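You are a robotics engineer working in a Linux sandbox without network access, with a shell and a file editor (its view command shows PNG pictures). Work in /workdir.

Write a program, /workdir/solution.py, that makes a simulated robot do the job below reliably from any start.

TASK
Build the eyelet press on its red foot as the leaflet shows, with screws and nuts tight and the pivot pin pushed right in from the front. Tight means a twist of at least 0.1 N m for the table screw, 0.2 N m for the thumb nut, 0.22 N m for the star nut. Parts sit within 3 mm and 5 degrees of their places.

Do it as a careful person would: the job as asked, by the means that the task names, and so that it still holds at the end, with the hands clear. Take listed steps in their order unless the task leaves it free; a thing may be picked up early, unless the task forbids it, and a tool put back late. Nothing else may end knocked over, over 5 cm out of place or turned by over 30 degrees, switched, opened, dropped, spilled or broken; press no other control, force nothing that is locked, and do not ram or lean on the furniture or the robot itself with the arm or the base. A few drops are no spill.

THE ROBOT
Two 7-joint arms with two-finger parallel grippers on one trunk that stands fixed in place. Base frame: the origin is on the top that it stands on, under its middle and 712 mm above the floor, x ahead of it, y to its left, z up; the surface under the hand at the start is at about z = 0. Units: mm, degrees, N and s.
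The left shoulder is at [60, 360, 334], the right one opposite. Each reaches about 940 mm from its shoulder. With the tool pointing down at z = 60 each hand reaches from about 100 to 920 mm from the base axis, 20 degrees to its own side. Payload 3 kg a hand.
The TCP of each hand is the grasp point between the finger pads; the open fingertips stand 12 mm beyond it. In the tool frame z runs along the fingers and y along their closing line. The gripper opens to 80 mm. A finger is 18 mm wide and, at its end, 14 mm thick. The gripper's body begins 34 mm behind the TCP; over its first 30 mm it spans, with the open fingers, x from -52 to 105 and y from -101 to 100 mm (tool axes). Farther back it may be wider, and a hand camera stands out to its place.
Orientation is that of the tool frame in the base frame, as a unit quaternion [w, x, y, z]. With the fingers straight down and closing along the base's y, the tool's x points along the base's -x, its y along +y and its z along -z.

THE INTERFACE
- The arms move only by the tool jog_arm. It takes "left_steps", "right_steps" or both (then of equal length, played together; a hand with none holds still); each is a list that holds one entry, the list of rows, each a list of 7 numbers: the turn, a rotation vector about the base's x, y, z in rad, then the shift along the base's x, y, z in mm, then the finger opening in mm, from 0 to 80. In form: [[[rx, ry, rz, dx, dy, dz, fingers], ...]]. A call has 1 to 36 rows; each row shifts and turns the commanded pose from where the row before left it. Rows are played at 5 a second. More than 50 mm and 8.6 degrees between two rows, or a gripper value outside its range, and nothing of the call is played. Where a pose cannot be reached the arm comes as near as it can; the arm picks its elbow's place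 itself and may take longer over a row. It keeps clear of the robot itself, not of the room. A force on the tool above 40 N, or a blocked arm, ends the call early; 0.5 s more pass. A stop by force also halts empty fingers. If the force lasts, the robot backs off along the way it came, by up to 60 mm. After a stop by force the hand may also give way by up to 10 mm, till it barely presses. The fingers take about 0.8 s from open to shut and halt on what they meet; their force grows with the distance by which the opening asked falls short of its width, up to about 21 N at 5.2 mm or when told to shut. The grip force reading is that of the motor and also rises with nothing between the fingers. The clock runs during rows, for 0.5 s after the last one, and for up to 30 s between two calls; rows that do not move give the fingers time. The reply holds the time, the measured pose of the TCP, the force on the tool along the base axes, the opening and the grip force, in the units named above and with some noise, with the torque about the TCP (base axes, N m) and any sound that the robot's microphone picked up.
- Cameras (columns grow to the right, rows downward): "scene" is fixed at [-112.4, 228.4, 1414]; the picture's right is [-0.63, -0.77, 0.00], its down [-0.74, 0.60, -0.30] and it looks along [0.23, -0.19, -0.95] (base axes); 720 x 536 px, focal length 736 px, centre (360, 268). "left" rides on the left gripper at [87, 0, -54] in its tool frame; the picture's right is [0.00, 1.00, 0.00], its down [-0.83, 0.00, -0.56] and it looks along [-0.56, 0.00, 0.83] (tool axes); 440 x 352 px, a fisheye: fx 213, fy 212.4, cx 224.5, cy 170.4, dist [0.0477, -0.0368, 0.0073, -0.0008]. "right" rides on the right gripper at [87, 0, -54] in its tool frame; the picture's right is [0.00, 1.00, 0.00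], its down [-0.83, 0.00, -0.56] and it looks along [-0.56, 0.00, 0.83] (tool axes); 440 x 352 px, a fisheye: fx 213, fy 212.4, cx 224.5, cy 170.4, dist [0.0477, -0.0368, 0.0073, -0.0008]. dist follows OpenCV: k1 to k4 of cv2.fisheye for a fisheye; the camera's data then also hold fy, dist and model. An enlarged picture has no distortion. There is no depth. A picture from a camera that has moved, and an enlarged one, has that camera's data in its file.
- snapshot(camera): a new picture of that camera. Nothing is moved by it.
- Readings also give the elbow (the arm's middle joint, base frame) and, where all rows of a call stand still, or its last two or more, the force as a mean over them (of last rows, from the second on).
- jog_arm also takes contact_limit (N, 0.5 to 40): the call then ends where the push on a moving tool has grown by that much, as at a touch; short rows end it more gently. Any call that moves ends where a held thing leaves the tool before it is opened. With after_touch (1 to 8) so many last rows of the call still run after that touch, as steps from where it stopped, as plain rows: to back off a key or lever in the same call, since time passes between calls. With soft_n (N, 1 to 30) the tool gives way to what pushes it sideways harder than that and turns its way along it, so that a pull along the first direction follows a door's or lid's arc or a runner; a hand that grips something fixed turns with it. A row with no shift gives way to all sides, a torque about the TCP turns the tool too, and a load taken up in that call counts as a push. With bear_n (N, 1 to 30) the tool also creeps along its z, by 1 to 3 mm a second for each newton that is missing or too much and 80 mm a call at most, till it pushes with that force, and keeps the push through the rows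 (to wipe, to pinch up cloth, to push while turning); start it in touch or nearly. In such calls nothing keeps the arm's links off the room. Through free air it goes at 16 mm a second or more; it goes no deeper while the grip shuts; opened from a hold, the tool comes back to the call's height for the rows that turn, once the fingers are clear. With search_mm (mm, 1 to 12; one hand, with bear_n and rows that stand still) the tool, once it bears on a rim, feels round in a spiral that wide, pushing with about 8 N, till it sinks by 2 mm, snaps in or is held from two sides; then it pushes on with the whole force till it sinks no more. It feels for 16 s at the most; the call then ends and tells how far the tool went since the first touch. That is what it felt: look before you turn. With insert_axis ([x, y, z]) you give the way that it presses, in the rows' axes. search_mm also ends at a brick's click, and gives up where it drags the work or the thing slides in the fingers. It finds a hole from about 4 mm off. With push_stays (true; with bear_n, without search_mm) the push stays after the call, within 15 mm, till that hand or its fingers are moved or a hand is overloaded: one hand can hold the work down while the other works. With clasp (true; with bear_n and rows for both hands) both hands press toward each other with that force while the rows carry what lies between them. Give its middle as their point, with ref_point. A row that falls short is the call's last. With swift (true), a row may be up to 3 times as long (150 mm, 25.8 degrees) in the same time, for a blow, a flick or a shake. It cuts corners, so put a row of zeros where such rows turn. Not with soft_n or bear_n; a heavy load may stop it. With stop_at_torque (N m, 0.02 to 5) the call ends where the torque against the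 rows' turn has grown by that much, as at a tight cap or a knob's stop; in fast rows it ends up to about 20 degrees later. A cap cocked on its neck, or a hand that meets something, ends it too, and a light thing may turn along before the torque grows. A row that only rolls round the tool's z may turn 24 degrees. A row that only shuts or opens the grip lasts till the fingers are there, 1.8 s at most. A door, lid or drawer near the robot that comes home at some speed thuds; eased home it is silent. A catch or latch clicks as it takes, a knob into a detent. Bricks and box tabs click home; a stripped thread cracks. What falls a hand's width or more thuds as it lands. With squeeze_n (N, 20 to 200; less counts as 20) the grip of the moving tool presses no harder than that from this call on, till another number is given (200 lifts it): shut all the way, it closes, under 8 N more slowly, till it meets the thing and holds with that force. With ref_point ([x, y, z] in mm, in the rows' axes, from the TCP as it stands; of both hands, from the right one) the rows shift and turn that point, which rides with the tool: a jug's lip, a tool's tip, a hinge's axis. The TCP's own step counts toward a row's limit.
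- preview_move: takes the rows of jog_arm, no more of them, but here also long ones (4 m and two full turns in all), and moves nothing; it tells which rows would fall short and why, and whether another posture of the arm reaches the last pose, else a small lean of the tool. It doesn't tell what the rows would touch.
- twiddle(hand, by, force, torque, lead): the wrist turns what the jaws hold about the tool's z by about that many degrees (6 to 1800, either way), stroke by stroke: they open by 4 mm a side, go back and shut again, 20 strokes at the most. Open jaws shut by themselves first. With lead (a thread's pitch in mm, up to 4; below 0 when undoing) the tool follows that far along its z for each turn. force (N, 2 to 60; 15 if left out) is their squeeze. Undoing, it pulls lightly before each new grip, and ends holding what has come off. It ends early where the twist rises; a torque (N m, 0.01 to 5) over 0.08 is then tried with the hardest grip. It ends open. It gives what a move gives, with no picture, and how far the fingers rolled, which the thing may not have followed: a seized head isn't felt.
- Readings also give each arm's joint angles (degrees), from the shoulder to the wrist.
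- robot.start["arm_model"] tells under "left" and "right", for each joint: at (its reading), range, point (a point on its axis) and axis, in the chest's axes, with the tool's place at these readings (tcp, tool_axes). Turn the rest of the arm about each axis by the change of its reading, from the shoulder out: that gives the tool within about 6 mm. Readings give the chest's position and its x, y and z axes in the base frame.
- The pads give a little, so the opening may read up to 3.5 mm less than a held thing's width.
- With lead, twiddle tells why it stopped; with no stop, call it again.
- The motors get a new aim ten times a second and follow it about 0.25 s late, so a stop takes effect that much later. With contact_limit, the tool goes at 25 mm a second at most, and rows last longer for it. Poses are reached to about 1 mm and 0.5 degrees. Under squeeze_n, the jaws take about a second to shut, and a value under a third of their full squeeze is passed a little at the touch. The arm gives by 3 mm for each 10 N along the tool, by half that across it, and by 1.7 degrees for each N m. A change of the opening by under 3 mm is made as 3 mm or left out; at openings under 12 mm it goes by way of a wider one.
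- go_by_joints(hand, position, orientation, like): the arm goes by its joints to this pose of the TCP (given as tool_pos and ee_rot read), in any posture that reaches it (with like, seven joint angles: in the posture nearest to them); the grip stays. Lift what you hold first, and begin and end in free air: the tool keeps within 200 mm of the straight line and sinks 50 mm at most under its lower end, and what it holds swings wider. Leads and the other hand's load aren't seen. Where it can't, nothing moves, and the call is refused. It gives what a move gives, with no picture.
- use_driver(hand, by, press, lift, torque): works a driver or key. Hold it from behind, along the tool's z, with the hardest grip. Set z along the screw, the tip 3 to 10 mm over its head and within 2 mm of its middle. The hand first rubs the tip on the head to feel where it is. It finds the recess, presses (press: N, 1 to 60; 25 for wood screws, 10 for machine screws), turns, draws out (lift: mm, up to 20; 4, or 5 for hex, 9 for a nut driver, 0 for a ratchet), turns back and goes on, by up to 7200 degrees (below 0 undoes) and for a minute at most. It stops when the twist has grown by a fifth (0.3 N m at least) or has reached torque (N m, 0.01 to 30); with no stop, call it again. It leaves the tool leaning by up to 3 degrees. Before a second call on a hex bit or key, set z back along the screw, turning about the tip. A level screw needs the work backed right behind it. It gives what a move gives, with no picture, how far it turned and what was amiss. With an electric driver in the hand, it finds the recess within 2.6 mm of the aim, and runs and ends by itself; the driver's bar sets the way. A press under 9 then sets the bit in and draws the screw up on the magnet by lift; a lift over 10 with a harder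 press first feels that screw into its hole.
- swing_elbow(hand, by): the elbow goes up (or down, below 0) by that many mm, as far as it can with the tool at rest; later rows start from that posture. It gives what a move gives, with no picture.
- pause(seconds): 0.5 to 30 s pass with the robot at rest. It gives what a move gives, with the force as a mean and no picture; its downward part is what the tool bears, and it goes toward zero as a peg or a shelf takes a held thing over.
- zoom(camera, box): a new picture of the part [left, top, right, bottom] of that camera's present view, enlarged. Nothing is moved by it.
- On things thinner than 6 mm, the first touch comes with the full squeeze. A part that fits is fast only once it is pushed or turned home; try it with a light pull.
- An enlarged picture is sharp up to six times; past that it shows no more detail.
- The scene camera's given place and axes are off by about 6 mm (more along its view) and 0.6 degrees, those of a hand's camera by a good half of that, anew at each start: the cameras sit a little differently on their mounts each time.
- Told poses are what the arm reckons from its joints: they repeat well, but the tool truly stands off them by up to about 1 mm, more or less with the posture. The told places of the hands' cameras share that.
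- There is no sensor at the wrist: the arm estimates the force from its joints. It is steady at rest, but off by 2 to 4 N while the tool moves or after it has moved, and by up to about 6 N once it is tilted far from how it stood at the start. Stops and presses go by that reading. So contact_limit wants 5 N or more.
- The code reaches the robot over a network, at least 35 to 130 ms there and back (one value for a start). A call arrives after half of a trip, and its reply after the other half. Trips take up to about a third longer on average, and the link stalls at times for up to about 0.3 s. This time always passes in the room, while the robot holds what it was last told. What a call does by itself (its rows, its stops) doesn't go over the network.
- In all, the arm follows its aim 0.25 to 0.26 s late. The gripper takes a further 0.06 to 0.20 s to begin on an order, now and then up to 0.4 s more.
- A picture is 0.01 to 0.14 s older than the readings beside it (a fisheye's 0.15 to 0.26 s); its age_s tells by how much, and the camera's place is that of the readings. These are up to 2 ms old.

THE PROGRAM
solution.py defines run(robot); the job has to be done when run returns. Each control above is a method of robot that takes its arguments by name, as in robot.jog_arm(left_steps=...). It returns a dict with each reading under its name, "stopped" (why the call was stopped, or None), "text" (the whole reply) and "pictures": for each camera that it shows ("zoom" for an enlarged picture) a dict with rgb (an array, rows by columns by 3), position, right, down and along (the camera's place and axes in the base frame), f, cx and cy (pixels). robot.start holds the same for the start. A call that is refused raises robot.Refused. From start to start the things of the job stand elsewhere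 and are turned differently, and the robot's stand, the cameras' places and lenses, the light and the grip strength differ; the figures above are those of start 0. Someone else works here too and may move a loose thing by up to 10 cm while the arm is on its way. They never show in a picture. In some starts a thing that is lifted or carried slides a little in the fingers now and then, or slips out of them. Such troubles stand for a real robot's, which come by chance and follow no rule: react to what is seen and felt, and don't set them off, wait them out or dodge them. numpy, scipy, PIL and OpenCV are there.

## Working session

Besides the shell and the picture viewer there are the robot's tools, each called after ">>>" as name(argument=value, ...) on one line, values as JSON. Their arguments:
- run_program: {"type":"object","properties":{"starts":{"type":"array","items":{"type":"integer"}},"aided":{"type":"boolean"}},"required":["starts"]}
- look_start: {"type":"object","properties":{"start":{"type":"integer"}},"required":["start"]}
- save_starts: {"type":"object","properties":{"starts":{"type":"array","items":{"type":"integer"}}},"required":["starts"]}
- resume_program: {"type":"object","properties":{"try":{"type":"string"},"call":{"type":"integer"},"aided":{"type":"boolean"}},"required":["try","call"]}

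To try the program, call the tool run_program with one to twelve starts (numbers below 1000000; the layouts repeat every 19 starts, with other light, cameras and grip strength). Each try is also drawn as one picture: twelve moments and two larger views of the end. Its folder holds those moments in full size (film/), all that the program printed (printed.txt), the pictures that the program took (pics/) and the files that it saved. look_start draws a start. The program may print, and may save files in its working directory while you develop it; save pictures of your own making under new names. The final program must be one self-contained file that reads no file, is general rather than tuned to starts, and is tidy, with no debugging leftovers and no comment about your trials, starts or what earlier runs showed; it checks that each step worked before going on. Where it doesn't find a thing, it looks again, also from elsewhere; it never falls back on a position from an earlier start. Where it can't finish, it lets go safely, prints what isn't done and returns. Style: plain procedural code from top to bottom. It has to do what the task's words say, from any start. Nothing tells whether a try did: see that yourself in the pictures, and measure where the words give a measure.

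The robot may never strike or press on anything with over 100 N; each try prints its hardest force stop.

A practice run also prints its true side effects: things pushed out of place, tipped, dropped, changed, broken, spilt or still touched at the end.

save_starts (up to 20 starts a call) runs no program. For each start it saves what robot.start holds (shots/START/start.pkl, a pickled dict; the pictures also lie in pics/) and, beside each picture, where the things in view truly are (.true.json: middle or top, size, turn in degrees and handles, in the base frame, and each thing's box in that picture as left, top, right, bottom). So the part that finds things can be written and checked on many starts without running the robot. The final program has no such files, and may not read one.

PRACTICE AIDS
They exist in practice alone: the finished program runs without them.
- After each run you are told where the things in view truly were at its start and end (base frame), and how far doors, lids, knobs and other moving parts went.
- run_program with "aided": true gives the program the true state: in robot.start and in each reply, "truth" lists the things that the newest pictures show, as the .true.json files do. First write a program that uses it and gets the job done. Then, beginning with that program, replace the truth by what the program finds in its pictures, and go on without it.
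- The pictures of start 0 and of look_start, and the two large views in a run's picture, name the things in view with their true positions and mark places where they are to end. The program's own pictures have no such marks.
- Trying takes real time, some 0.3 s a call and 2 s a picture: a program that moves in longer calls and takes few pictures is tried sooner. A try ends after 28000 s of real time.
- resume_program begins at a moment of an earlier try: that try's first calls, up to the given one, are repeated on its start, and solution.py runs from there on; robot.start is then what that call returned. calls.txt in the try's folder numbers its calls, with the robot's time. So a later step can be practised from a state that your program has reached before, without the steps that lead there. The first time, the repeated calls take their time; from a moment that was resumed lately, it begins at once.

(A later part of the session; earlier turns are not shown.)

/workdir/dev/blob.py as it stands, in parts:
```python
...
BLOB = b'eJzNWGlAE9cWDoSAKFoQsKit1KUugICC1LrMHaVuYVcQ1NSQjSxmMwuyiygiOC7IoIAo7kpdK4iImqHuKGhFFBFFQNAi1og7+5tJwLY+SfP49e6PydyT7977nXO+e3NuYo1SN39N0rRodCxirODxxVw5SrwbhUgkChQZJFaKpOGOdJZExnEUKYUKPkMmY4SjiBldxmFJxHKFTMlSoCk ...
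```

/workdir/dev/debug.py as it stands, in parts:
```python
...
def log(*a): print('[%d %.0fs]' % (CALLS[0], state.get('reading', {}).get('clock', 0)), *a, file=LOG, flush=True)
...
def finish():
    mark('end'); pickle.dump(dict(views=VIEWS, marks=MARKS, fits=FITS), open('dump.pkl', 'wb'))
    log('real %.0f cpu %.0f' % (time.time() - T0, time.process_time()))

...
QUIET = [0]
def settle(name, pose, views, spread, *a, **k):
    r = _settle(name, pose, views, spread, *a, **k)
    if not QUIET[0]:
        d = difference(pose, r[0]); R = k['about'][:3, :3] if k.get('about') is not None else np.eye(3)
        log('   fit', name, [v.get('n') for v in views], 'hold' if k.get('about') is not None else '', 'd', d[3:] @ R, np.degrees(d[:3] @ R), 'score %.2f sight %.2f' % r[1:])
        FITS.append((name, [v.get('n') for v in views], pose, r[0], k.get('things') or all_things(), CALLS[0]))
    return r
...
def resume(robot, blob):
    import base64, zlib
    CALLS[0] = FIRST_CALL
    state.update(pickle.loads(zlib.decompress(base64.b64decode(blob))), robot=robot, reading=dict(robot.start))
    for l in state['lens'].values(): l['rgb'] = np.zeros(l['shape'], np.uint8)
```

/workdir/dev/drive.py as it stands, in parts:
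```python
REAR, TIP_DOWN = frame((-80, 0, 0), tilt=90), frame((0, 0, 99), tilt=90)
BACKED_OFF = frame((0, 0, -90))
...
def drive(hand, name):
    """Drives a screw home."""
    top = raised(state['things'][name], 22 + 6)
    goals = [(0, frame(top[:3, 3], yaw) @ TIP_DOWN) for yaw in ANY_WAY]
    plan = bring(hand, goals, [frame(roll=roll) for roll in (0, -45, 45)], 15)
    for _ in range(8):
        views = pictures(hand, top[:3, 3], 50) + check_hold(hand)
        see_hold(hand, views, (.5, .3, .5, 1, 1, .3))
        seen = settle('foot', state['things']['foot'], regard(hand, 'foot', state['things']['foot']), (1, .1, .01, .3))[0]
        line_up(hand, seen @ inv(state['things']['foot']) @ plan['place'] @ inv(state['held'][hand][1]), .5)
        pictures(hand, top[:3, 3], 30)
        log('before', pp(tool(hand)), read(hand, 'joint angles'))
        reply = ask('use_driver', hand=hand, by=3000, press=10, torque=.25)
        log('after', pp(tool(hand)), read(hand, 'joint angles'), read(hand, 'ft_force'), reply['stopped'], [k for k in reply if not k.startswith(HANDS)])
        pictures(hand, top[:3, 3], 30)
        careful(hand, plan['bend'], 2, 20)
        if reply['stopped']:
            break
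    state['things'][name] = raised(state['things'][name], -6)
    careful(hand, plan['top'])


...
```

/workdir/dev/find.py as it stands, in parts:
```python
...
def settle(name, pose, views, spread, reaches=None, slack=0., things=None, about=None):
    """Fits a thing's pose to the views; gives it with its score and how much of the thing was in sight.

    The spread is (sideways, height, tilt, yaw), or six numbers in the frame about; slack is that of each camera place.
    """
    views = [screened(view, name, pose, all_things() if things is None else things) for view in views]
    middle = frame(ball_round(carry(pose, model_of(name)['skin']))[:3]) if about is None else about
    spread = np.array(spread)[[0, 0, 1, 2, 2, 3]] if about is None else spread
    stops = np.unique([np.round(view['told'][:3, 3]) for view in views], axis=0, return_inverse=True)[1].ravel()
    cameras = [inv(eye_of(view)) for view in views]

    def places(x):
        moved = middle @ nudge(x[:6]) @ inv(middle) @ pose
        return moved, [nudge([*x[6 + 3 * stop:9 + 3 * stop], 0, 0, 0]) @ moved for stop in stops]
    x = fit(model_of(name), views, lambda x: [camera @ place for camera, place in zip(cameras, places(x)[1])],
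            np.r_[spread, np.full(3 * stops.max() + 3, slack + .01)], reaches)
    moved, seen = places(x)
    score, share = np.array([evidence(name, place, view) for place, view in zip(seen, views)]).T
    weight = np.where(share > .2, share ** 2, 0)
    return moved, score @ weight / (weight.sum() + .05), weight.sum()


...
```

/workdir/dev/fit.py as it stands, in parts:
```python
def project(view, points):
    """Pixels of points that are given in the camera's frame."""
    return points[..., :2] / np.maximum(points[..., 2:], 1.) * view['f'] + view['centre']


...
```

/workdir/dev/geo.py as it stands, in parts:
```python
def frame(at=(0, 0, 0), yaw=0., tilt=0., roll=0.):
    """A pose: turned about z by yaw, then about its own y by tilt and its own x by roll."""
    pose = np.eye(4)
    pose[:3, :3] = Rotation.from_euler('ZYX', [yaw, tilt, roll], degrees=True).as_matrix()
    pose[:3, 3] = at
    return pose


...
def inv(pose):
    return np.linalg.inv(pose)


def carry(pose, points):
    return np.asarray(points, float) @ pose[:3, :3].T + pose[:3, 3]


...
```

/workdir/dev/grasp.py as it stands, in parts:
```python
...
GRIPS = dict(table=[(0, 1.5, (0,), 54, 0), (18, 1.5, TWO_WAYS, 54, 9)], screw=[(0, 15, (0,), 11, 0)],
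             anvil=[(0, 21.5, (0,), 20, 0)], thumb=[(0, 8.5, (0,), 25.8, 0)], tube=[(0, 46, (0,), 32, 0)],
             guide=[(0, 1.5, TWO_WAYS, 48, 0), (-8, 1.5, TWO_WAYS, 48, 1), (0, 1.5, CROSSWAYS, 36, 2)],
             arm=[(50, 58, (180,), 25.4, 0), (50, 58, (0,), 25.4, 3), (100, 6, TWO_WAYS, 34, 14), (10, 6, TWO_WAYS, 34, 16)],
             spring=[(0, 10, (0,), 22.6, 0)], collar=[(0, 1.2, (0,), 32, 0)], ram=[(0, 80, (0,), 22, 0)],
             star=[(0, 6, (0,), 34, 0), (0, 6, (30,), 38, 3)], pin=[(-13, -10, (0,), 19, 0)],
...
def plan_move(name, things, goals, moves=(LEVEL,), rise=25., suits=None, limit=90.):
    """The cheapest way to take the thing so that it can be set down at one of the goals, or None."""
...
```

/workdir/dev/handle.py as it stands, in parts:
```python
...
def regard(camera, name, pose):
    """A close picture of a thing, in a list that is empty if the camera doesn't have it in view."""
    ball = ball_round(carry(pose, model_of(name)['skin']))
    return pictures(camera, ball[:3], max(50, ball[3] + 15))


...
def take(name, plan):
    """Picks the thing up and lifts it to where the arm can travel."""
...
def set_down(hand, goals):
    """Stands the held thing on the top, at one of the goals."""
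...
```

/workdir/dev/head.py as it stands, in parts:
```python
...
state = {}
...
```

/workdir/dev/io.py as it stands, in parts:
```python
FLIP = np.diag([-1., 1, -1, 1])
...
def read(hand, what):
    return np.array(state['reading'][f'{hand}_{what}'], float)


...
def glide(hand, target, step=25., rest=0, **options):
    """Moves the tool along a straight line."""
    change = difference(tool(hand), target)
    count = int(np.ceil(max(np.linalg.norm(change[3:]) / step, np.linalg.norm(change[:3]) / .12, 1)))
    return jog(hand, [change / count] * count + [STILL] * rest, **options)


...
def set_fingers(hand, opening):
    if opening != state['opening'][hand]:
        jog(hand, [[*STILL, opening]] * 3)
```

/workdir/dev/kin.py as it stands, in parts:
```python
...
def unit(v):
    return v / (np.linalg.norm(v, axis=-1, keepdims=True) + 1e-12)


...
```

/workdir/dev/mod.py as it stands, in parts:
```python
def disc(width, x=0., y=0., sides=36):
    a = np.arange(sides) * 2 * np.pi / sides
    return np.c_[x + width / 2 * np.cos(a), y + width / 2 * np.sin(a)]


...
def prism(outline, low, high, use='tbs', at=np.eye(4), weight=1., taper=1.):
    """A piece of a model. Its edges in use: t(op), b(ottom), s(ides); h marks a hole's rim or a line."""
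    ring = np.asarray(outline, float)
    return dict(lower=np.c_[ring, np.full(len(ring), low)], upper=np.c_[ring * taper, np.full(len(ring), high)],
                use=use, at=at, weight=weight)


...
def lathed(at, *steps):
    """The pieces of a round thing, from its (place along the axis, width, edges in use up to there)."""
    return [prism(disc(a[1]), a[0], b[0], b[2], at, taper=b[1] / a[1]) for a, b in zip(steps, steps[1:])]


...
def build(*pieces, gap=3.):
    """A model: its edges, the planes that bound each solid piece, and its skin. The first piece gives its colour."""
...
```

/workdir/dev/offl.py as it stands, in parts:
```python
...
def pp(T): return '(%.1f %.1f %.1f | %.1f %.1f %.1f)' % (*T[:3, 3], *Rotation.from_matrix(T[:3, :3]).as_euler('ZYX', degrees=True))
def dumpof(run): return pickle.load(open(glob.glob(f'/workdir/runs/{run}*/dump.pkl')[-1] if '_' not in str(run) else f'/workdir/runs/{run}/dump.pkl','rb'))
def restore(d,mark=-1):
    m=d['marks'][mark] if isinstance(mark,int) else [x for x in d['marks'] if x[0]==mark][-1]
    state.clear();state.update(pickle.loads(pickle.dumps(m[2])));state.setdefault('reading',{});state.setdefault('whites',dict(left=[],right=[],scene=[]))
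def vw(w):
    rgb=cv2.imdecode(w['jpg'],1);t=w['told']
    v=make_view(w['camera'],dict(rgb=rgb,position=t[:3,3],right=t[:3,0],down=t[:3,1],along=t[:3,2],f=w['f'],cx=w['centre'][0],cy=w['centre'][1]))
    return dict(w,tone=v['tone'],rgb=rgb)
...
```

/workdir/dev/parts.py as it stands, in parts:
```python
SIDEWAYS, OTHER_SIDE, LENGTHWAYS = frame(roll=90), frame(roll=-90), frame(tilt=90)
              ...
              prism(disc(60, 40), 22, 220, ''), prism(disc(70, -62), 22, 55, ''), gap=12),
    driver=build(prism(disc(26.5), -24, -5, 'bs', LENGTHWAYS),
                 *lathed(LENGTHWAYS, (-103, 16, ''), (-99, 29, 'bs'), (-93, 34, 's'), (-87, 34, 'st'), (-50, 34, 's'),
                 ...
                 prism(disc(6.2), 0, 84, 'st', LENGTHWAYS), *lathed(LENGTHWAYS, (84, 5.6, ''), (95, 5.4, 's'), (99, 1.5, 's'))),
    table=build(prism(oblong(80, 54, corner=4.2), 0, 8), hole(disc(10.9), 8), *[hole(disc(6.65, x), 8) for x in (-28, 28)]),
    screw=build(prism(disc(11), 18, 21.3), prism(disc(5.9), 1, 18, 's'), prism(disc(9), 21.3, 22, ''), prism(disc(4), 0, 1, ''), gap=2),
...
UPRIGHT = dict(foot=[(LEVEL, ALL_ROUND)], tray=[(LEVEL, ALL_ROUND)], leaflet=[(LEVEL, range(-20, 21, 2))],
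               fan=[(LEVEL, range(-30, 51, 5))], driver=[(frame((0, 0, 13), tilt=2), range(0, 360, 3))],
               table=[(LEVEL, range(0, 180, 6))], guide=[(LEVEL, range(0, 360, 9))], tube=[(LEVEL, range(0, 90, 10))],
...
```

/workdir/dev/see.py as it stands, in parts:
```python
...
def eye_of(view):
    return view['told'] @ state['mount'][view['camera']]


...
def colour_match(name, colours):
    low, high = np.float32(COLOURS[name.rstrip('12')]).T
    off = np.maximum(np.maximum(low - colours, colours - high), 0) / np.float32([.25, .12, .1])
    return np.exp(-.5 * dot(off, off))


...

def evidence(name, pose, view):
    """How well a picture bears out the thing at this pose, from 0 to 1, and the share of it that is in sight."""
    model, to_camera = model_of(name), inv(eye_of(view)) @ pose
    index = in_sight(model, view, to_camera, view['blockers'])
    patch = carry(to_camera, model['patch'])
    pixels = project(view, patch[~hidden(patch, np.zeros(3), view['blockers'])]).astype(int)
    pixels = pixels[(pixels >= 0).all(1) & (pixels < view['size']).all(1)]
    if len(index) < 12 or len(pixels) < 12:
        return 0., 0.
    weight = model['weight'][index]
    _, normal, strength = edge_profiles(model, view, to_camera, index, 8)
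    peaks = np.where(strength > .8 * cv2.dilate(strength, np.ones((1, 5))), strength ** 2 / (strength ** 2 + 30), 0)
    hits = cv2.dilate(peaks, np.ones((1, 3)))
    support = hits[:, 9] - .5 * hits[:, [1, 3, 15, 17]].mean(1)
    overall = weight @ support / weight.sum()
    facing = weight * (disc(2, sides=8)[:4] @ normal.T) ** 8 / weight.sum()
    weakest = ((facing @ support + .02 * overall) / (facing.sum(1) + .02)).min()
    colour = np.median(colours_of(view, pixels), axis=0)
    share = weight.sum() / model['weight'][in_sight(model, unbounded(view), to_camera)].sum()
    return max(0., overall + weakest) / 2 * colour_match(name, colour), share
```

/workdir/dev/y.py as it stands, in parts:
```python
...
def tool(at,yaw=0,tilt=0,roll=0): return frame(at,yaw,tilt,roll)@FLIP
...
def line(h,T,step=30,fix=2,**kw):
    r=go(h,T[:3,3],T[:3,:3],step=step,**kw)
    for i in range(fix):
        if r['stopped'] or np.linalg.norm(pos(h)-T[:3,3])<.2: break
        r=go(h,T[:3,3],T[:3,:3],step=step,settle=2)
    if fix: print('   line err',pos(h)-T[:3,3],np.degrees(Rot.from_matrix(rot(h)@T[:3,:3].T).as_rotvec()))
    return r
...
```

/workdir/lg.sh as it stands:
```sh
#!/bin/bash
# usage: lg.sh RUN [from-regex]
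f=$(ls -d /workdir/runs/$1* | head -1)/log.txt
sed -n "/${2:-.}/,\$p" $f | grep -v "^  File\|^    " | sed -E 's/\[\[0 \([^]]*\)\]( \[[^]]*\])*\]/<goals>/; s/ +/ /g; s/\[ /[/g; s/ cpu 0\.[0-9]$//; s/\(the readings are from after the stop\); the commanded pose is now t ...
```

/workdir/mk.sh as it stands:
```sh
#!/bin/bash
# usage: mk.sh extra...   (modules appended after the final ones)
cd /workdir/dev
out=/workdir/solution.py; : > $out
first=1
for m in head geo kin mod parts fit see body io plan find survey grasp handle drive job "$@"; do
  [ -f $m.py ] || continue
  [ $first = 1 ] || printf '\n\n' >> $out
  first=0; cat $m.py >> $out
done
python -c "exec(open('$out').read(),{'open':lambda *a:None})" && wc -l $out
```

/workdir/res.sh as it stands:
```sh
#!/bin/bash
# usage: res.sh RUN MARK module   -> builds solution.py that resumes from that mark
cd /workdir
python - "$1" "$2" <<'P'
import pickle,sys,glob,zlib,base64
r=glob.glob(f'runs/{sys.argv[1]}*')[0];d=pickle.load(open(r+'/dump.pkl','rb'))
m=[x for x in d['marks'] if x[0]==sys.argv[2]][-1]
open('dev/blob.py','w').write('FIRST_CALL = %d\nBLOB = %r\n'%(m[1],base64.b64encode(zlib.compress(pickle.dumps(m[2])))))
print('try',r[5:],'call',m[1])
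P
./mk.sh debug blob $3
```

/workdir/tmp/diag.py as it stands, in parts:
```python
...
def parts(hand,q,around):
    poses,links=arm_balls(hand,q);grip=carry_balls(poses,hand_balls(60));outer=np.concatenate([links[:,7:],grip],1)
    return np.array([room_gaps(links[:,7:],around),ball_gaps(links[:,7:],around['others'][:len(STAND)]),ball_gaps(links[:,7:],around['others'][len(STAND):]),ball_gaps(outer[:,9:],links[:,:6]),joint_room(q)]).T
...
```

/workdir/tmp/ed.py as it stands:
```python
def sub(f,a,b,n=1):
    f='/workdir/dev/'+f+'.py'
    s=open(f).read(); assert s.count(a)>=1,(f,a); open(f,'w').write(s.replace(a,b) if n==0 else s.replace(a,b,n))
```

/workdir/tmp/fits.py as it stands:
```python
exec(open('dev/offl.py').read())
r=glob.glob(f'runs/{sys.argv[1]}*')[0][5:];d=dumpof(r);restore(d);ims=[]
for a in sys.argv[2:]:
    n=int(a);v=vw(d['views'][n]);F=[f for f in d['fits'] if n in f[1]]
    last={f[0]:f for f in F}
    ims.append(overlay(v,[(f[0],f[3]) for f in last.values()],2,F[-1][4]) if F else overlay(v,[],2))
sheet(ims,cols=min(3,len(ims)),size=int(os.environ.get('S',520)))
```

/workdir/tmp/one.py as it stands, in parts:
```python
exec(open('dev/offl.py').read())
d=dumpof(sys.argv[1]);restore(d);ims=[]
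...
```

View /workdir/tmp/a.png

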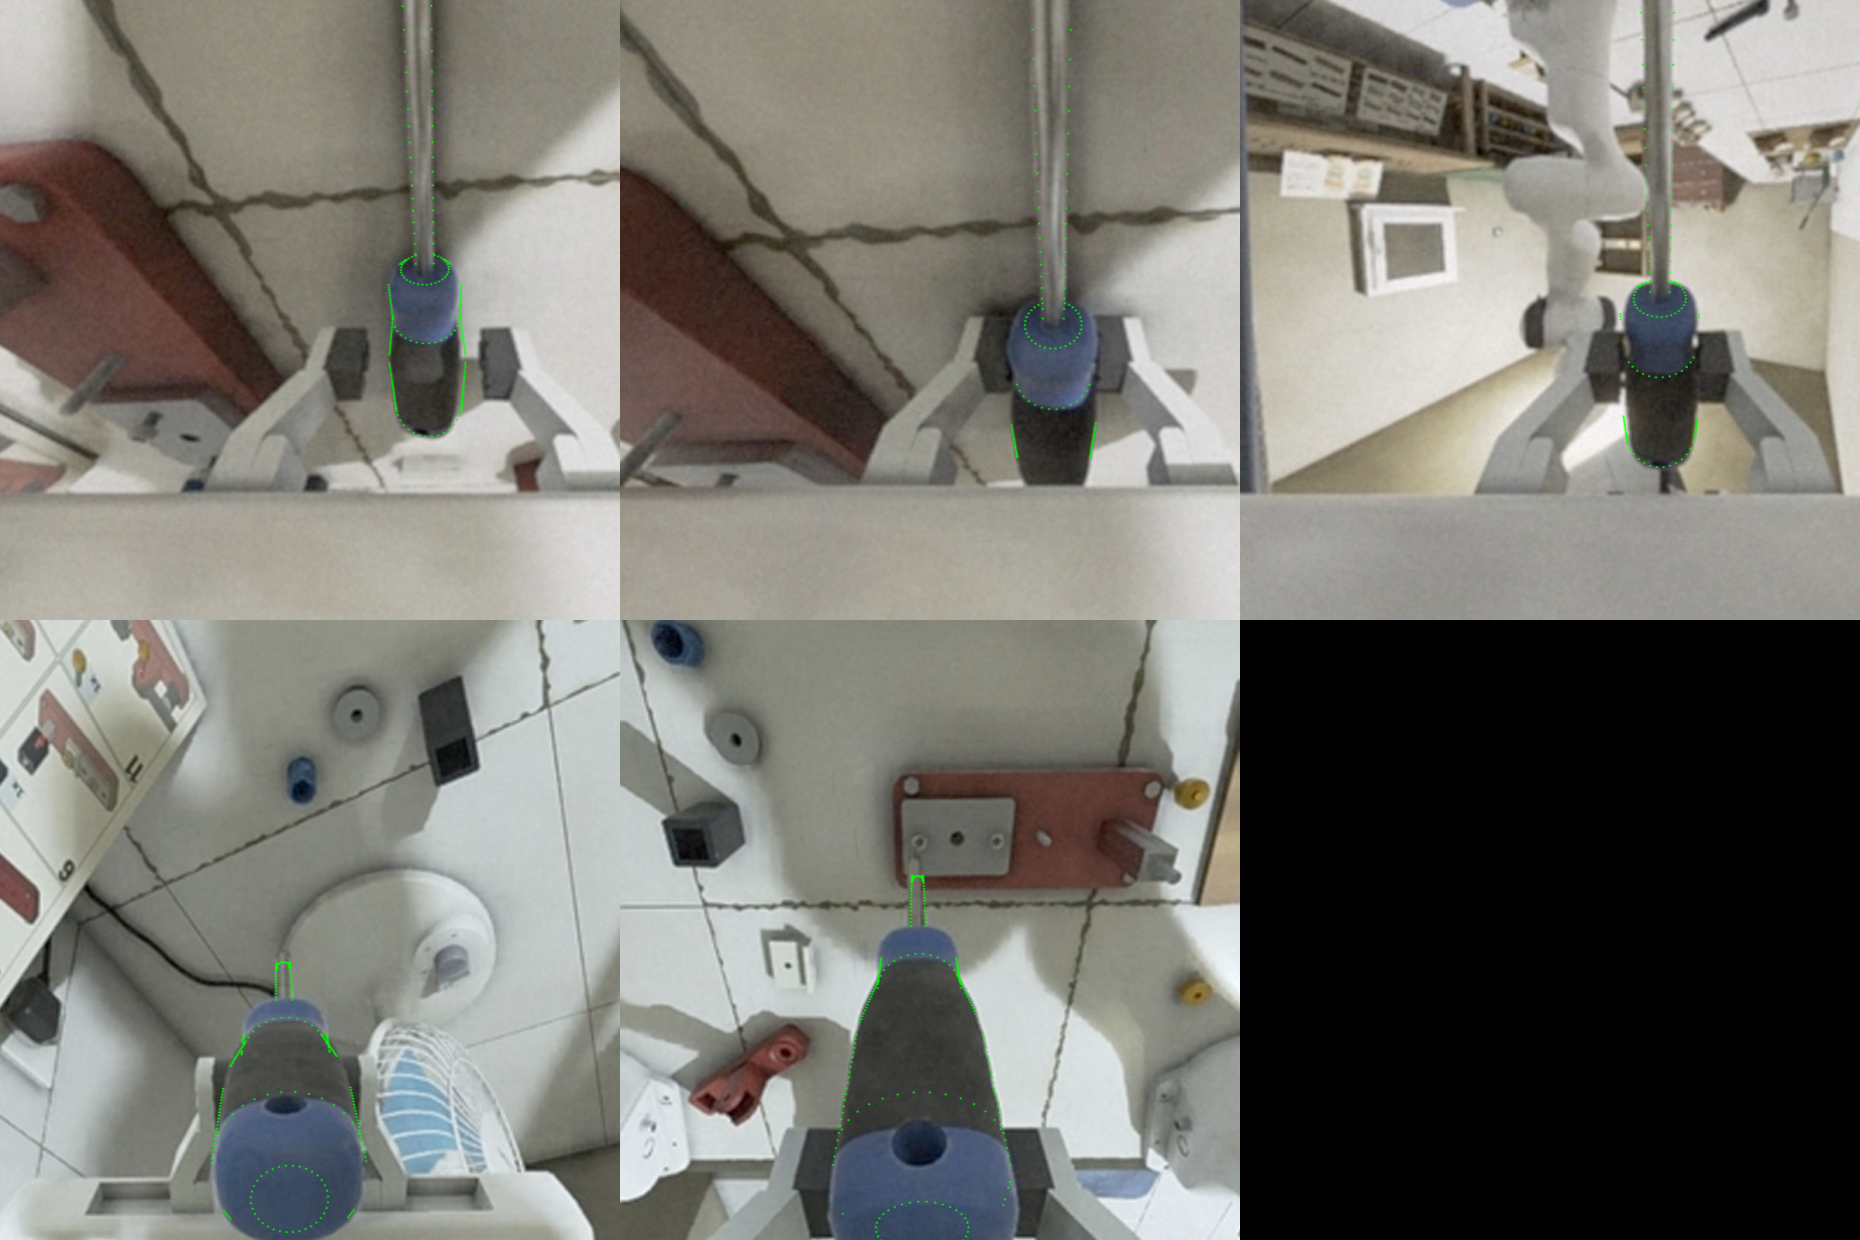

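```bash
cd /workdir; cat > tmp/t.py <<'E'
exec(open('dev/offl.py').read())
d=dumpof('020');restore(d);ims=[]
name,_,p0,p1,things,call=[f for f in d['fits'] if 121 in f[1]][0]
print(pp(p1))
out=[]
for w in d['views']:
    to=inv(eye_of(w))@p1;u=project(w,carry(to,[[-103,0,0],[0,0,0]]))
    if w['call']<256 and (u>0).all() and (u<w['size']).all() and w['camera']!='scene' and np.linalg.norm(u[0]-u[1])>100:
        v=vw(w);e=inv(to)[:3,3]-[-50,0,0];n=unit(np.cross(e,[1,0,0]))
        g=np.stack(np.meshgrid(np.arange(-115,110,.2),np.arange(-25,25,.2)),-1)
        P=g[...,:1]*[1,0,0]+g[...,1:]*n
        m=project(v,carry(to,P))-.5
        im=cv2.remap((255*(v['rgb']/255.)**.6).astype(np.uint8),m.astype(np.float32),None,cv2.INTER_CUBIC)[:,:,::-1].copy()
        for x in range(-110,110,10): cv2.line(im,((x+115)*5,0),((x+115)*5,12),(0,0,255),1);cv2.putText(im,str(x),((x+115)*5-10,24),0,.35,(0,0,255))
        for y in (-15,-10,10,15): cv2.line(im,(0,(y+25)*5),(1200,(y+25)*5),(0,255,0),1)
        cv2.putText(im,'%d %s'%(w['n'],e.round()),(700,230),0,.6,(255,0,255));out.append((-np.linalg.norm(u[0]-u[1]),w['n'],im))
out.sort(key=lambda o:o[:2]);cv2.imwrite('tmp/a.png',np.vstack([o[2] for o in out[:5]]))
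E
OMP_NUM_THREADS=1 python tmp/t.py
```

```text
(201.2 -128.9 13.0 | -94.2 2.3 -0.2)
```

View /workdir/tmp/a.png

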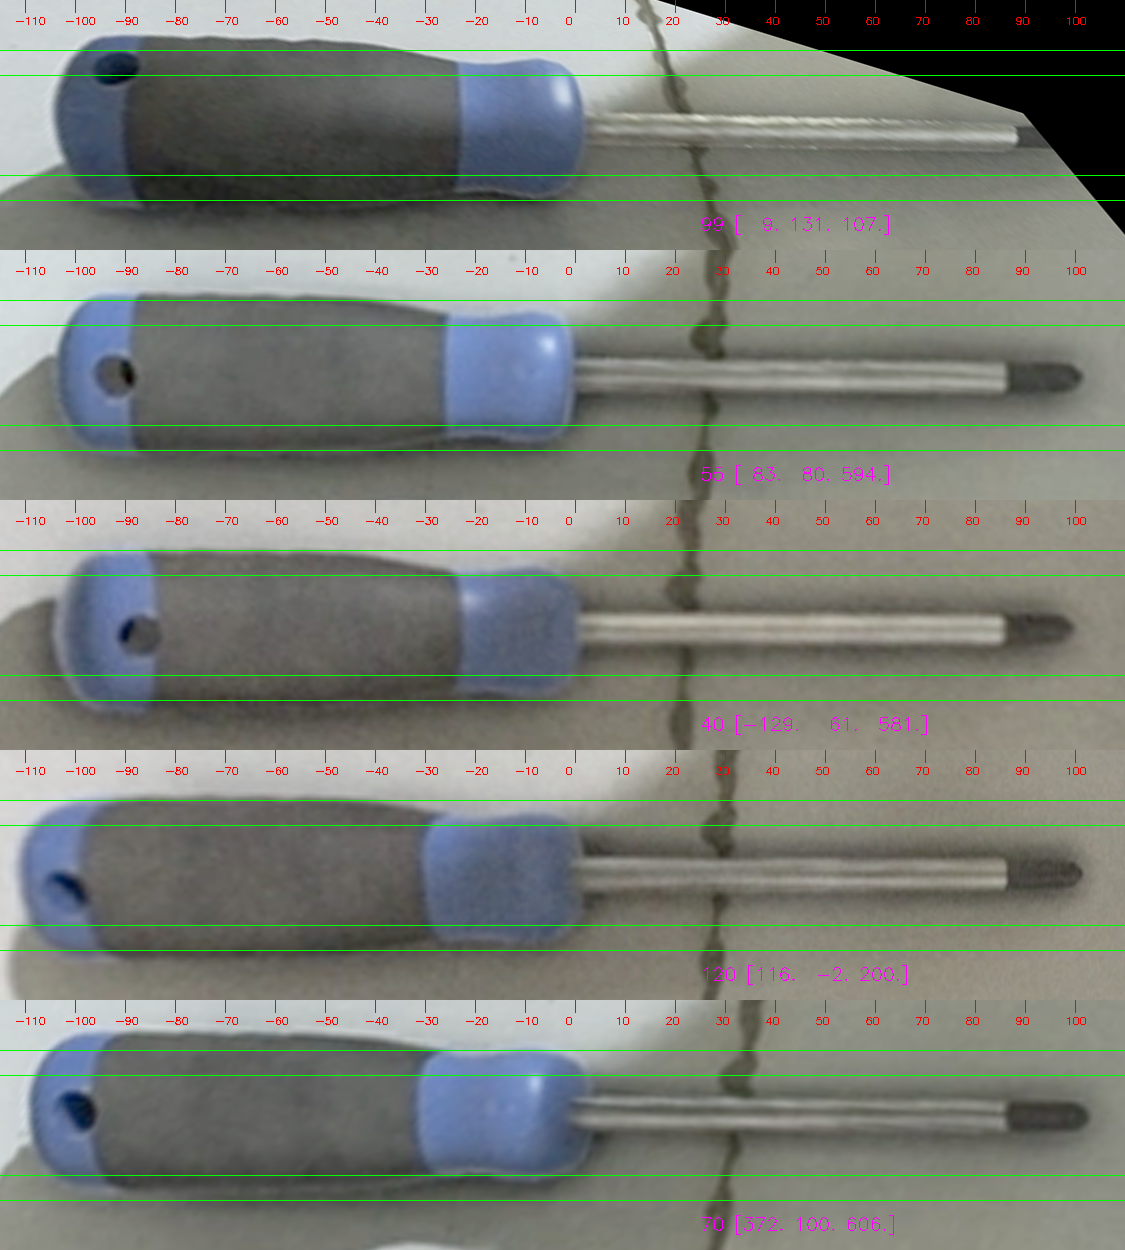

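```bash
cd /workdir; python - <<'E'
exec(open('tmp/ed.py').read())
s=open('dev/parts.py').read()
a=s.index("    driver=build(");b=s.index("    table=build(")
s=s[:a]+'''    driver=build(*lathed(LENGTHWAYS, (-25, 24.8, ''), (-8, 25.5, 'bs'), (-3, 23, 's'), (0, 16, 'st')),
                 *lathed(LENGTHWAYS, (-103, 18, ''), (-100, 26, 'bs'), (-95, 31, 's'), (-88, 32.5, 'st'), (-58, 32.5, 's'),
                         (-40, 29.5, 's'), (-25, 24.8, 's')),
                 prism(disc(6), 0, 86, 'st', LENGTHWAYS), *lathed(LENGTHWAYS, (86, 5.6, ''), (97, 5.4, 's'), (101, 1.5, 's'))),
'''+s[b:]
s=s.replace("frame((0, 0, 13), tilt=2)","frame((0, 0, 12.3), tilt=3.5)")
open('dev/parts.py','w').write(s)
sub('drive',"frame((0, 0, 99), tilt=90)","frame((0, 0, 101), tilt=90)")
sub('drive',"press=10, torque","press=10, lift=4, torque")
sub('see',"def evidence(name, pose, view):","def evidence(name, pose, view, by_colour):")
sub('see',"* colour_match(name, colour), share","* (colour_match(name, colour) if by_colour else 1), share")
sub('find',"evidence(name, place, view) for","evidence(name, place, view, about is None) for")
E
cat > dev/watch.py <<'E'
_ask2 = ask
def ask(control, **k):
    r = _ask2(control, **k)
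    if control in ('jog_arm', 'go_by_joints'):
        for hand, (name, hold) in list(state['held'].items()):
            if k.get('hand') == hand or hand + '_steps' in k:
                _ask2('pause', seconds=.5)
                v = regard(hand, name, tool(hand) @ hold); QUIET[0] += 1
                p, s, _ = settle(name, tool(hand) @ hold, v, (5, .5, 6, .5, 5, .5), about=tool(hand)); QUIET[0] -= 1
                log('WATCH', control, hand, v[0]['n'], pp(inv(tool(hand)) @ p @ inv(hold)), '%.2f' % s, read(hand, 'width'), read(hand, 'grip_force'), pp(tool(hand) @ FLIP), read(hand, 'ft_force'))
    return r
E
./res.sh 020 "done screw2" "watch t2"
```

```text
try 020_start0 call 250
1661 /workdir/solution.py
```

>>> resume_program(try="020_start0", call=250)

```text
start 0: the program ran to its end; ended at 331 s after 12 calls; force stops 0; side effects: none; picture: runs/021_start0/film.png
truly, at the start (base frame, mm): press table middle [210.0, 265.0, 4.0], turned 10.0 degrees; eyelet anvil middle [362.0, -200.0, 17.0], turned 131.0 degrees; edge guide middle [218.0, 109.0, 9.0], turned 87.0 degrees; spacer tube middle [340.0, 147.0, 30.0], turned 178.0 degrees; press arm middle [91.0, 177.0, 39.0], turned 126.0 degrees; clamp collar middle [397.0, 121.0, 4.0], turned -113.0 degrees; return spring middle [450.0, 143.0, 13.0], turned 111.0 degrees; press ram middle [413.0, -403.0, 52.0], turned -84.0 degrees; press lever middle [306.0, -518.0, 11.0], turned 23.0 degrees; pivot pin middle [317.0, -410.0, 20.0], turned -84.0 degrees; table screw middle [399.0, -258.0, 19.0], turned -84.0 degrees; table screw middle [403.0, -301.0, 19.0], turned -84.0 degrees; thumb nut middle [187.0, -267.0, 8.0], turned -87.0 degrees; star nut middle [186.0, -352.0,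 8.0], turned -65.0 degrees; desk fan plug middle [685.0, 130.0, 160.0], turned -90.0 degrees; desk fan vanes middle [414.0, 344.0, 265.0], turned to 0.0 degrees (shut 0.0, open 180.0)
truly, at the end (base frame, mm): press table middle [334.0, -35.0, 24.0], turned 90.0 degrees; eyelet anvil middle [362.0, -200.0, 17.0], turned 131.0 degrees; edge guide middle [218.0, 109.0, 9.0], turned 87.0 degrees; spacer tube middle [340.0, 147.0, 30.0], turned 178.0 degrees; press arm middle [91.0, 177.0, 39.0], turned 126.0 degrees; clamp collar middle [397.0, 121.0, 4.0], turned -113.0 degrees; return spring middle [450.0, 143.0, 13.0], turned 111.0 degrees; press ram middle [413.0, -403.0, 52.0], turned -84.0 degrees; press lever middle [306.0, -518.0, 11.0], turned 23.0 degrees; pivot pin middle [317.0, -409.0, 20.0], turned -84.0 degrees; table screw middle [334.0, -7.0, 27.0], turned 74.0 degrees; table screw middle [334.0, -63.0, 27.0], turned -166.0 degrees; thumb nut middle [187.0, -267.0, 8.0], turned -87.0 degrees; star nut middle [186.0, -352.0, 8.0], turned -65.0 degrees; cross screwdriver middle [204.0, -129.0, 15.0], turned -95.0 degrees; parts holder middle [354.0, -336.0, 18.0], turned -84.0 degrees
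truly, parts that move: desk fan vanes turns from 0 (shut) to 180 (open) degrees: 0 at the start, 0 to 0 on the way, 0 at the end; desk fan speed dial turns from 0 (shut) to 120 (open) degrees: 0 at the start, 0 to 0 on the way, 0 at the end
FAILED rouble(f'the {hand} hand was stopped: {stopped}')
<run_path>.Trouble: the left hand was stopped: stopped in row 5 (left hand): the held thing left the tool; the commanded pose is now the measured one
```

```bash
cd /workdir; ./lg.sh 021; S=500 OMP_NUM_THREADS=1 python tmp/fits.py 021 1 2 3
```

```text
[250 311s] plan_move driver <dict> <goals> [(0.0 0 0.0 | 0 0.0 0)] 25.00 <function leaves_rear_free at 0x7fa2d7288360> -> <left tilt 0 cost 3 6 wait -45 at (202.5 -112.0 14.7 | 85.5 -2.3 0.2) top [203. -112. 160.]>
[254 318s] fit driver [0] d [0.04 -0.3 -0. ] [-0. -0. -0.08] score 0.61 sight 1.00
[256 324s] fit driver [1] d [0.29 0.53 -0.01] [0. -0. 0.05] score 0.55 sight 0.96
[259 328s] fit driver [2] hold d [-0.1 0.07 0. ] [-0. -0.01 -0.04] score 0.47 sight 0.53
[260 330s] > jog_arm stopped in row 5 (left hand): the held thing left the tool; the commanded pose is now the measured one
[262 331s] WATCH jog_arm left 3 (-0.5 0 -1.7 | 0 0.5 0) 0.00 0 16.5 (202.1 -111.5 39.1 | 85.4 -2.6 -0.1) [0.7 -0.2 0.1]
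[262 331s] take driver <left tilt 0 cost 3 6 wait -45 at (202.5 -112.0 14.7 | 85.5 -2.3 0.2) top [203. -112. 160.]> RAISED Trouble('the left hand was stopped: stopped in row 5 (left hand): the held thing left the tool; the command
[262 331s] Traceback (most recent call last):
<run_path>.Trouble: the left hand was stopped: stopped in row 5 (left hand): the held thing left the tool; the commanded pose is now the measured one

[262 331s] MARK end
[262 331s] real 269 cpu 1
```

View /workdir/tmp/a.png

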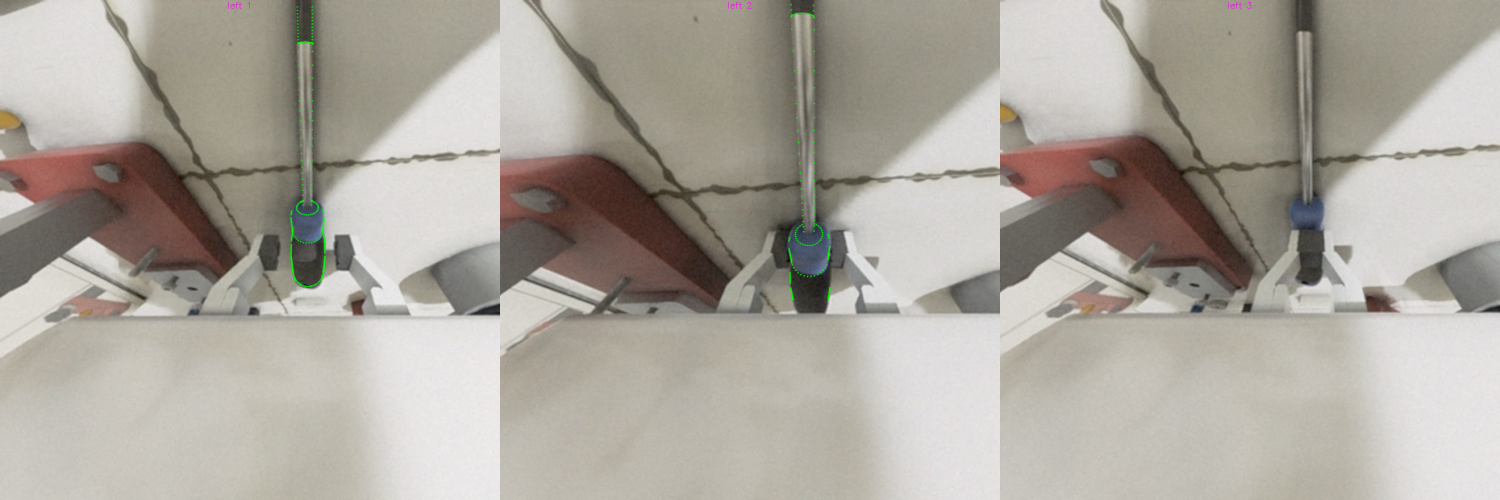

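```bash
cd /workdir; cat > dev/e8.py <<'E'
def run(robot):
    resume(robot, BLOB)
    try:
        for x, w in ((-17, 25.5), (-17, 25.5), (-17, 25.5), (-45, 30), (-45, 30), (-60, 32.5), (-30, 27)):
            GRIPS['driver'] = [(x, -11, (180,), w, 0)]
            home = state['things']['driver']
            log('TRY', x)
            try:
                plan = plan_move('driver', state['things'], [(0, home)])
                take('driver', plan)
                set_down(plan['hand'], [(0, home)])
            except Trouble as e:
                log('TROUBLE', e); state['held'].clear(); state['things']['driver'] = home
                set_fingers(plan['hand'], 50); glide(plan['hand'], plan['top'], 5, 2)
    except Exception: log(traceback.format_exc()); print('FAILED', traceback.format_exc()[-200:])
    finish()
E
./res.sh 020 "done screw2" "watch e8"
```

```text
try 020_start0 call 250
1667 /workdir/solution.py
```

>>> resume_program(try="020_start0", call=250)

```text
start 0: the program ran to its end; ended at 656 s after 225 calls; force stops 1, the hardest at 40 N; side effects: none; picture: runs/022_start0/film.png
truly, at the start (base frame, mm): press table middle [210.0, 265.0, 4.0], turned 10.0 degrees; eyelet anvil middle [362.0, -200.0, 17.0], turned 131.0 degrees; edge guide middle [218.0, 109.0, 9.0], turned 87.0 degrees; spacer tube middle [340.0, 147.0, 30.0], turned 178.0 degrees; press arm middle [91.0, 177.0, 39.0], turned 126.0 degrees; clamp collar middle [397.0, 121.0, 4.0], turned -113.0 degrees; return spring middle [450.0, 143.0, 13.0], turned 111.0 degrees; press ram middle [413.0, -403.0, 52.0], turned -84.0 degrees; press lever middle [306.0, -518.0, 11.0], turned 23.0 degrees; pivot pin middle [317.0, -410.0, 20.0], turned -84.0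 degrees; table screw middle [399.0, -258.0, 19.0], turned -84.0 degrees; table screw middle [403.0, -301.0, 19.0], turned -84.0 degrees; thumb nut middle [187.0, -267.0, 8.0], turned -87.0 degrees; star nut middle [186.0, -352.0, 8.0], turned -65.0 degrees; desk fan plug middle [685.0, 130.0, 160.0], turned -90.0 degrees; desk fan vanes middle [414.0, 344.0, 265.0], turned to 0.0 degrees (shut 0.0, open 180.0)
truly, at the end (base frame, mm): press table middle [334.0, -35.0, 24.0], turned 90.0 degrees; eyelet anvil middle [362.0, -200.0, 17.0], turned 131.0 degrees; edge guide middle [218.0, 109.0, 9.0], turned 87.0 degrees; spacer tube middle [340.0, 147.0, 30.0], turned 178.0 degrees; press arm middle [91.0, 177.0, 39.0], turned 126.0 degrees; clamp collar middle [397.0, 121.0, 4.0], turned -113.0 degrees; return spring middle [450.0, 143.0, 13.0], turned 111.0 degrees; press ram middle [413.0, -403.0, 52.0], turned -84.0 degrees; press lever middle [306.0, -518.0, 11.0], turned 23.0 degrees; pivot pin middle [317.0, -409.0, 20.0], turned -84.0 degrees; table screw middle [334.0, -7.0, 27.0], turned 74.0 degrees; table screw middle [334.0, -63.0, 27.0], turned -166.0 degrees; thumb nut middle [187.0, -267.0, 8.0], turned -87.0 degrees; star nut middle [186.0, -352.0, 8.0], turned -65.0 degrees; cross screwdriver middle [203.0, -130.0, 15.0], turned -94.0 degrees; parts holder middle [354.0, -336.0, 18.0], turned -84.0 degrees
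truly, parts that move: desk fan vanes turns from 0 (shut) to 180 (open) degrees: 0 at the start, 0 to 0 on the way, 0 at the end
```

```bash
cd /workdir; ./lg.sh 022 | grep "TRY\|WATCH\|TROUBLE\|Error" | cut -c1-150
```

```text
[250 311s] TRY -17
[267 337s] WATCH jog_arm left 3 (0.6 -0.1 1.2 | 0 -0.8 0) 0.53 26.6 20.9 (202.5 -111.5 39.0 | 85.5 -2.2 0.3) [-0.4 -1.4 0.3]
[270 344s] WATCH jog_arm left 4 (-2.2 -0.2 0.8 | -0.1 -0.6 0) 0.32 26.6 20.9 (202.8 -110.9 159.3 | 85.5 -2.4 -0.3) [-0.8 -0.1 -0.5]
[273 346s] WATCH go_by_joints left 5 (1.7 -0.3 0.4 | -0.1 -0.1 0) 0.57 26.6 20.9 (202.4 -111.8 159.9 | 85.5 -2.3 0.4) [-0.5 -0.1 -0.8]
[276 348s] WATCH jog_arm left 6 (1.8 -0.3 0.2 | -0.1 0 0.0) 0.50 26.6 20.5 (202.9 -111.9 160.0 | 86.0 -1.9 0) [-0.6 -0.8 -0.9]
[280 356s] WATCH jog_arm left 8 (0.2 -0.1 0.5 | 0.1 -0.5 0) 0.50 26.6 20.8 (202.8 -112.3 40.0 | 85.5 -2.3 0.4) [0. -0.2 -0.6]
[283 360s] WATCH jog_arm left 9 (0.6 -0.1 1.2 | 0 -0.9 0) 0.50 26.6 20.7 (203.5 -112.1 15.4 | 85.5 -2.3 0.4) [0.2 -1.6 0.5]
[288 369s] TRY -17
[300 386s] WATCH jog_arm left 15 (0.9 0 -0.2 | 0.1 -2.2 0) 0.51 26.6 21.5 (203.5 -112.4 38.9 | 85.4 -2.4 0.4) [-0.5 -0.3 0. ]
[303 393s] WATCH jog_arm left 16 (0.7 -0.2 0.9 | 0.3 -1.5 0) 0.55 26.6 20.5 (202.8 -112.5 159.3 | 84.9 -2.4 0.4) [0.3 0.8 -0.9]
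[306 395s] WATCH go_by_joints left 17 (0.5 0 1.0 | 0 -0.6 0) 0.56 26.6 21.4 (203.0 -112.4 160.0 | 85.4 -2.4 0.4) [0. 0.6 -1. ]
[309 398s] WATCH jog_arm left 18 (0.6 -0.2 1.4 | 0 -0.9 0) 0.55 26.6 21.0 (203.6 -113.0 160.8 | 85.4 -2.4 0.4) [-0.1 0.6 -0.8]
[313 405s] WATCH jog_arm left 20 (0.3 -0.3 0.4 | 0 -0.6 0) 0.50 26.4 20.7 (203.5 -112.5 40.4 | 85.4 -2.4 0.4) [0.5 -0.6 -1.6]
[316 409s] WATCH jog_arm left 21 (1.8 0 0.1 | 0.1 -0.2 0) 0.44 26.4 20.5 (203.8 -112.6 15.2 | 85.4 -2.4 0.4) [-0.6 -1.5 0.4]
[321 419s] TRY -17
[333 436s] WATCH jog_arm left 27 (0.2 -0.1 0.4 | 0 -0.2 0) 0.54 26.4 21.1 (203.7 -113.9 39.0 | 84.8 -2.3 0.3) [0.7 -0.2 0.7]
[336 443s] WATCH jog_arm left 28 (0.8 -0.1 1.3 | -0.1 -0.4 0) 0.50 26.4 21.0 (203.9 -113.4 159.1 | 85.2 -2.4 0.4) [-0.2 -0.7 -0.8]
[339 445s] WATCH go_by_joints left 29 (0.5 -0.1 1.0 | -0.1 -0.2 0) 0.53 26.4 21.0 (203.8 -113.3 160.2 | 85.2 -2.4 0.4) [-0.2 -0.6 -0.4]
[342 448s] WATCH jog_arm left 30 (0.4 -0.2 1.3 | -0.1 -0.5 0) 0.57 26.4 20.8 (203.8 -113.3 161.1 | 85.7 -2.4 0.4) [-0.9 -0.8 -0.6]
[346 455s] WATCH jog_arm left 32 (0.4 0 0 | 0 0.6 0) 0.44 26.4 21.5 (203.9 -113.1 41.0 | 85.7 -2.4 0.4) [-0.7 -0.5 0.1]
[349 459s] WATCH jog_arm left 33 (-1.2 0 0.8 | 0 -0.4 0) 0.41 26.4 21.1 (203.8 -112.8 15.8 | 85.7 -2.4 0.4) [0.5 -1. 0.7]
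[354 468s] TRY -45
[368 489s] WATCH jog_arm left 39 (-0.8 0 0.8 | 0.2 -1.4 0) 0.54 32.4 20.9 (206.2 -85.8 40.9 | 85.4 -2.5 0.3) [0.1 -0.7 0.3]
[371 496s] WATCH jog_arm left 40 (-0.6 -0.2 1.2 | 0 -1.5 0) 0.63 32.4 21.5 (205.5 -85.9 161.2 | 85.8 -2.5 0.3) [-1.3 0.3 0.7]
[374 498s] WATCH go_by_joints left 41 (-0.4 -0.3 0.6 | -0.1 -1.4 0) 0.59 32.4 21.0 (205.6 -85.7 159.8 | 85.8 -2.5 0.3) [-0.9 0.4 0.8]
[377 500s] WATCH jog_arm left 42 (-0.6 -0.3 0.8 | 0 -1.8 0) 0.61 32.4 20.4 (205.7 -85.4 160.3 | 85.9 -2.1 0.7) [-0.8 0.3 0.8]
[381 508s] WATCH jog_arm left 44 (-0.3 -0.3 0.3 | 0 -2.1 0) 0.59 32.4 21.1 (205.8 -85.9 40.2 | 85.9 -2.6 0.4) [-0.1 -1.3 -0.5]
[384 512s] WATCH jog_arm left 45 (2.0 0 2.0 | 0.2 -3.1 0) 0.42 32.4 20.3 (206.2 -85.4 15.6 | 85.9 -2.6 0.4) [-2.1 -0.2 0.8]
[389 521s] TRY -45
[405 543s] WATCH jog_arm left 51 (-0.3 -0.1 0.7 | -0.1 -0.7 0) 0.60 32.4 20.9 (206.0 -85.1 40.8 | 85.3 -2.7 0.5) [-1.3 0.9 0.9]
[408 550s] WATCH jog_arm left 52 (-0.7 -0.1 0.7 | -0.1 -0.4 0) 0.58 32.4 20.9 (206.5 -85.0 161.3 | 85.3 -2.6 0.4) [-1.8 -0.4 0. ]
[411 552s] WATCH go_by_joints left 53 (-0.5 0 1.0 | -0.1 -1.5 0) 0.61 32.4 21.2 (206.5 -84.9 161.1 | 85.9 -2.7 0.5) [-1.8 -0.3 -0.3]
[414 554s] WATCH jog_arm left 54 (-0.5 0 0.9 | -0.1 -1.4 0) 0.63 32.4 20.7 (206.5 -84.9 161.1 | 85.9 -2.7 0.5) [-1.7 -0.4 -0.3]
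[418 562s] WATCH jog_arm left 56 (0.4 -0.3 -0.1 | -0.1 -1.2 0) 0.58 32.4 21.0 (206.2 -85.0 41.0 | 85.9 -2.5 0.2) [-0.5 -0.5 0.4]
[421 566s] WATCH jog_arm left 57 (2.4 -0.1 1.7 | 0 -3.1 0) 0.46 32.4 21.1 (206.2 -85.7 16.3 | 85.9 -2.5 0.2) [-0.9 -0.5 0.7]
[426 576s] TRY -60
[438 593s] WATCH jog_arm left 63 (1.2 -0.2 0.1 | 0 -0.5 0) 0.54 33.1 21.1 (208.1 -70.8 43.7 | 85.4 -17.3 0.5) [-0.4 -0.2 -0.1]
[441 600s] WATCH jog_arm left 64 (1.2 -0.1 -0.2 | -0.1 -0.4 0) 0.52 33.1 20.6 (207.5 -70.4 163.2 | 85.6 -17.8 0.1) [-1.1 -0.2 0. ]
[444 602s] WATCH go_by_joints left 65 (1.0 -0.2 -0.1 | -0.1 -0.5 0) 0.53 33.1 21.1 (207.6 -70.1 163.6 | 85.5 -17.8 0.1) [-1. 0. 0.1]
[447 604s] WATCH jog_arm left 66 (0.9 -0.2 -0.1 | -0.1 -0.5 0) 0.53 33.1 21.4 (207.0 -70.8 164.5 | 85.6 -17.8 0.1) [-0.7 -0.1 0.1]
[451 612s] WATCH jog_arm left 68 (1.0 -0.2 0.1 | -0.1 -0.5 0) 0.57 33.1 20.4 (207.3 -70.9 44.4 | 85.4 -17.4 0.4) [-0.9 -0.6 1. ]
[454 616s] WATCH jog_arm left 69 (0.6 -0.1 -0.1 | -0.1 -0.6 0) 0.53 33.1 21.1 (207.5 -71.2 18.9 | 85.4 -17.4 0.4) [-1.2 -0.7 1.1]
[459 626s] TRY -30
[473 648s] TROUBLE the fingers missed the driver
```

```bash
cd /workdir; ./lg.sh 022 "TRY -30" | cut -c1-250; ./lg.sh 022 | grep -i "40 N\|above\|too" | cut -c1-250; grep -n -i "stop" runs/022_start0/calls.txt | cut -c1-200 | head; head -c 600 runs/022_start0/calls.txt
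```

```text
[459 626s] TRY -30
[463 630s] fit driver [72] d [-0.36 0.31 -0.01] [-0. -0. -0.06] score 0.58 sight 1.00
[465 636s] fit driver [73] d [0.16 0.03 -0. ] [0. -0. 0.02] score 0.50 sight 1.00
[473 648s] TROUBLE the fingers missed the driver
[475 656s] MARK end
[475 656s] real 333 cpu 11
[281 358s] > jog_arm stopped in row 11 (left hand): the force on the tool changed by as much as was asked; the commanded pose now lies on the row's line, as far along as the tool got
[314 408s] > jog_arm stopped in row 11 (left hand): the force on the tool passed its limit at 40 N 
[347 458s] > jog_arm stopped in row 11 (left hand): the force on the tool changed by as much as was asked; the commanded pose now lies on the row's line, as far along as the tool got
[382 511s] > jog_arm stopped in row 11 (left hand): the force on the tool changed by as much as was asked; the commanded pose now lies on the row's line, as far along as the tool got
[419 564s] > jog_arm stopped in row 11 (left hand): the force on the tool changed by as much as was asked; the commanded pose now lies on the row's line, as far along as the tool got
[452 615s] > jog_arm stopped in row 11 (left hand): the force on the tool changed by as much as was asked; the commanded pose now lies on the row's line, as far along as the tool got
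1 0.1 s snapshot
2 0.2 s snapshot
3 0.3 s snapshot
4 2.6 s jog_arm
5 4.8 s jog_arm
6 7.3 s go_by_joints
7 9.3 s go_by_joints
8 9.3 s zoom
9 9.5 s zoom
10 9.6 s zoom
11 9.8 s zoom
12 9.9 s zoom
13 10.1 s zoom
14 10.3 s zoom
15 10.4 s zoom
16 10.6 s zoom
17 10.7 s zoom
18 10.9 s zoom
19 11.0 s zoom
20 11.2 s zoom
21 11.3 s zoom
22 11.5 s zoom
23 11.6 s zoom
24 11.8 s zoom
25 12.0 s zoom
26 12.1 s zoom
27 12.3 s zoom
28 12.4 s zoom
29 12.6 s zoom
30 13.9 s go_by_joints
31 15.6 s jog_arm
32 15.9 s zoom
33 16.0 s zoom
34 16.1 s zoom
35 16.2 s zoom
36 16.4 s zoom
37 16.5 s zoom
38 16.6 s zoom
39 16.
```

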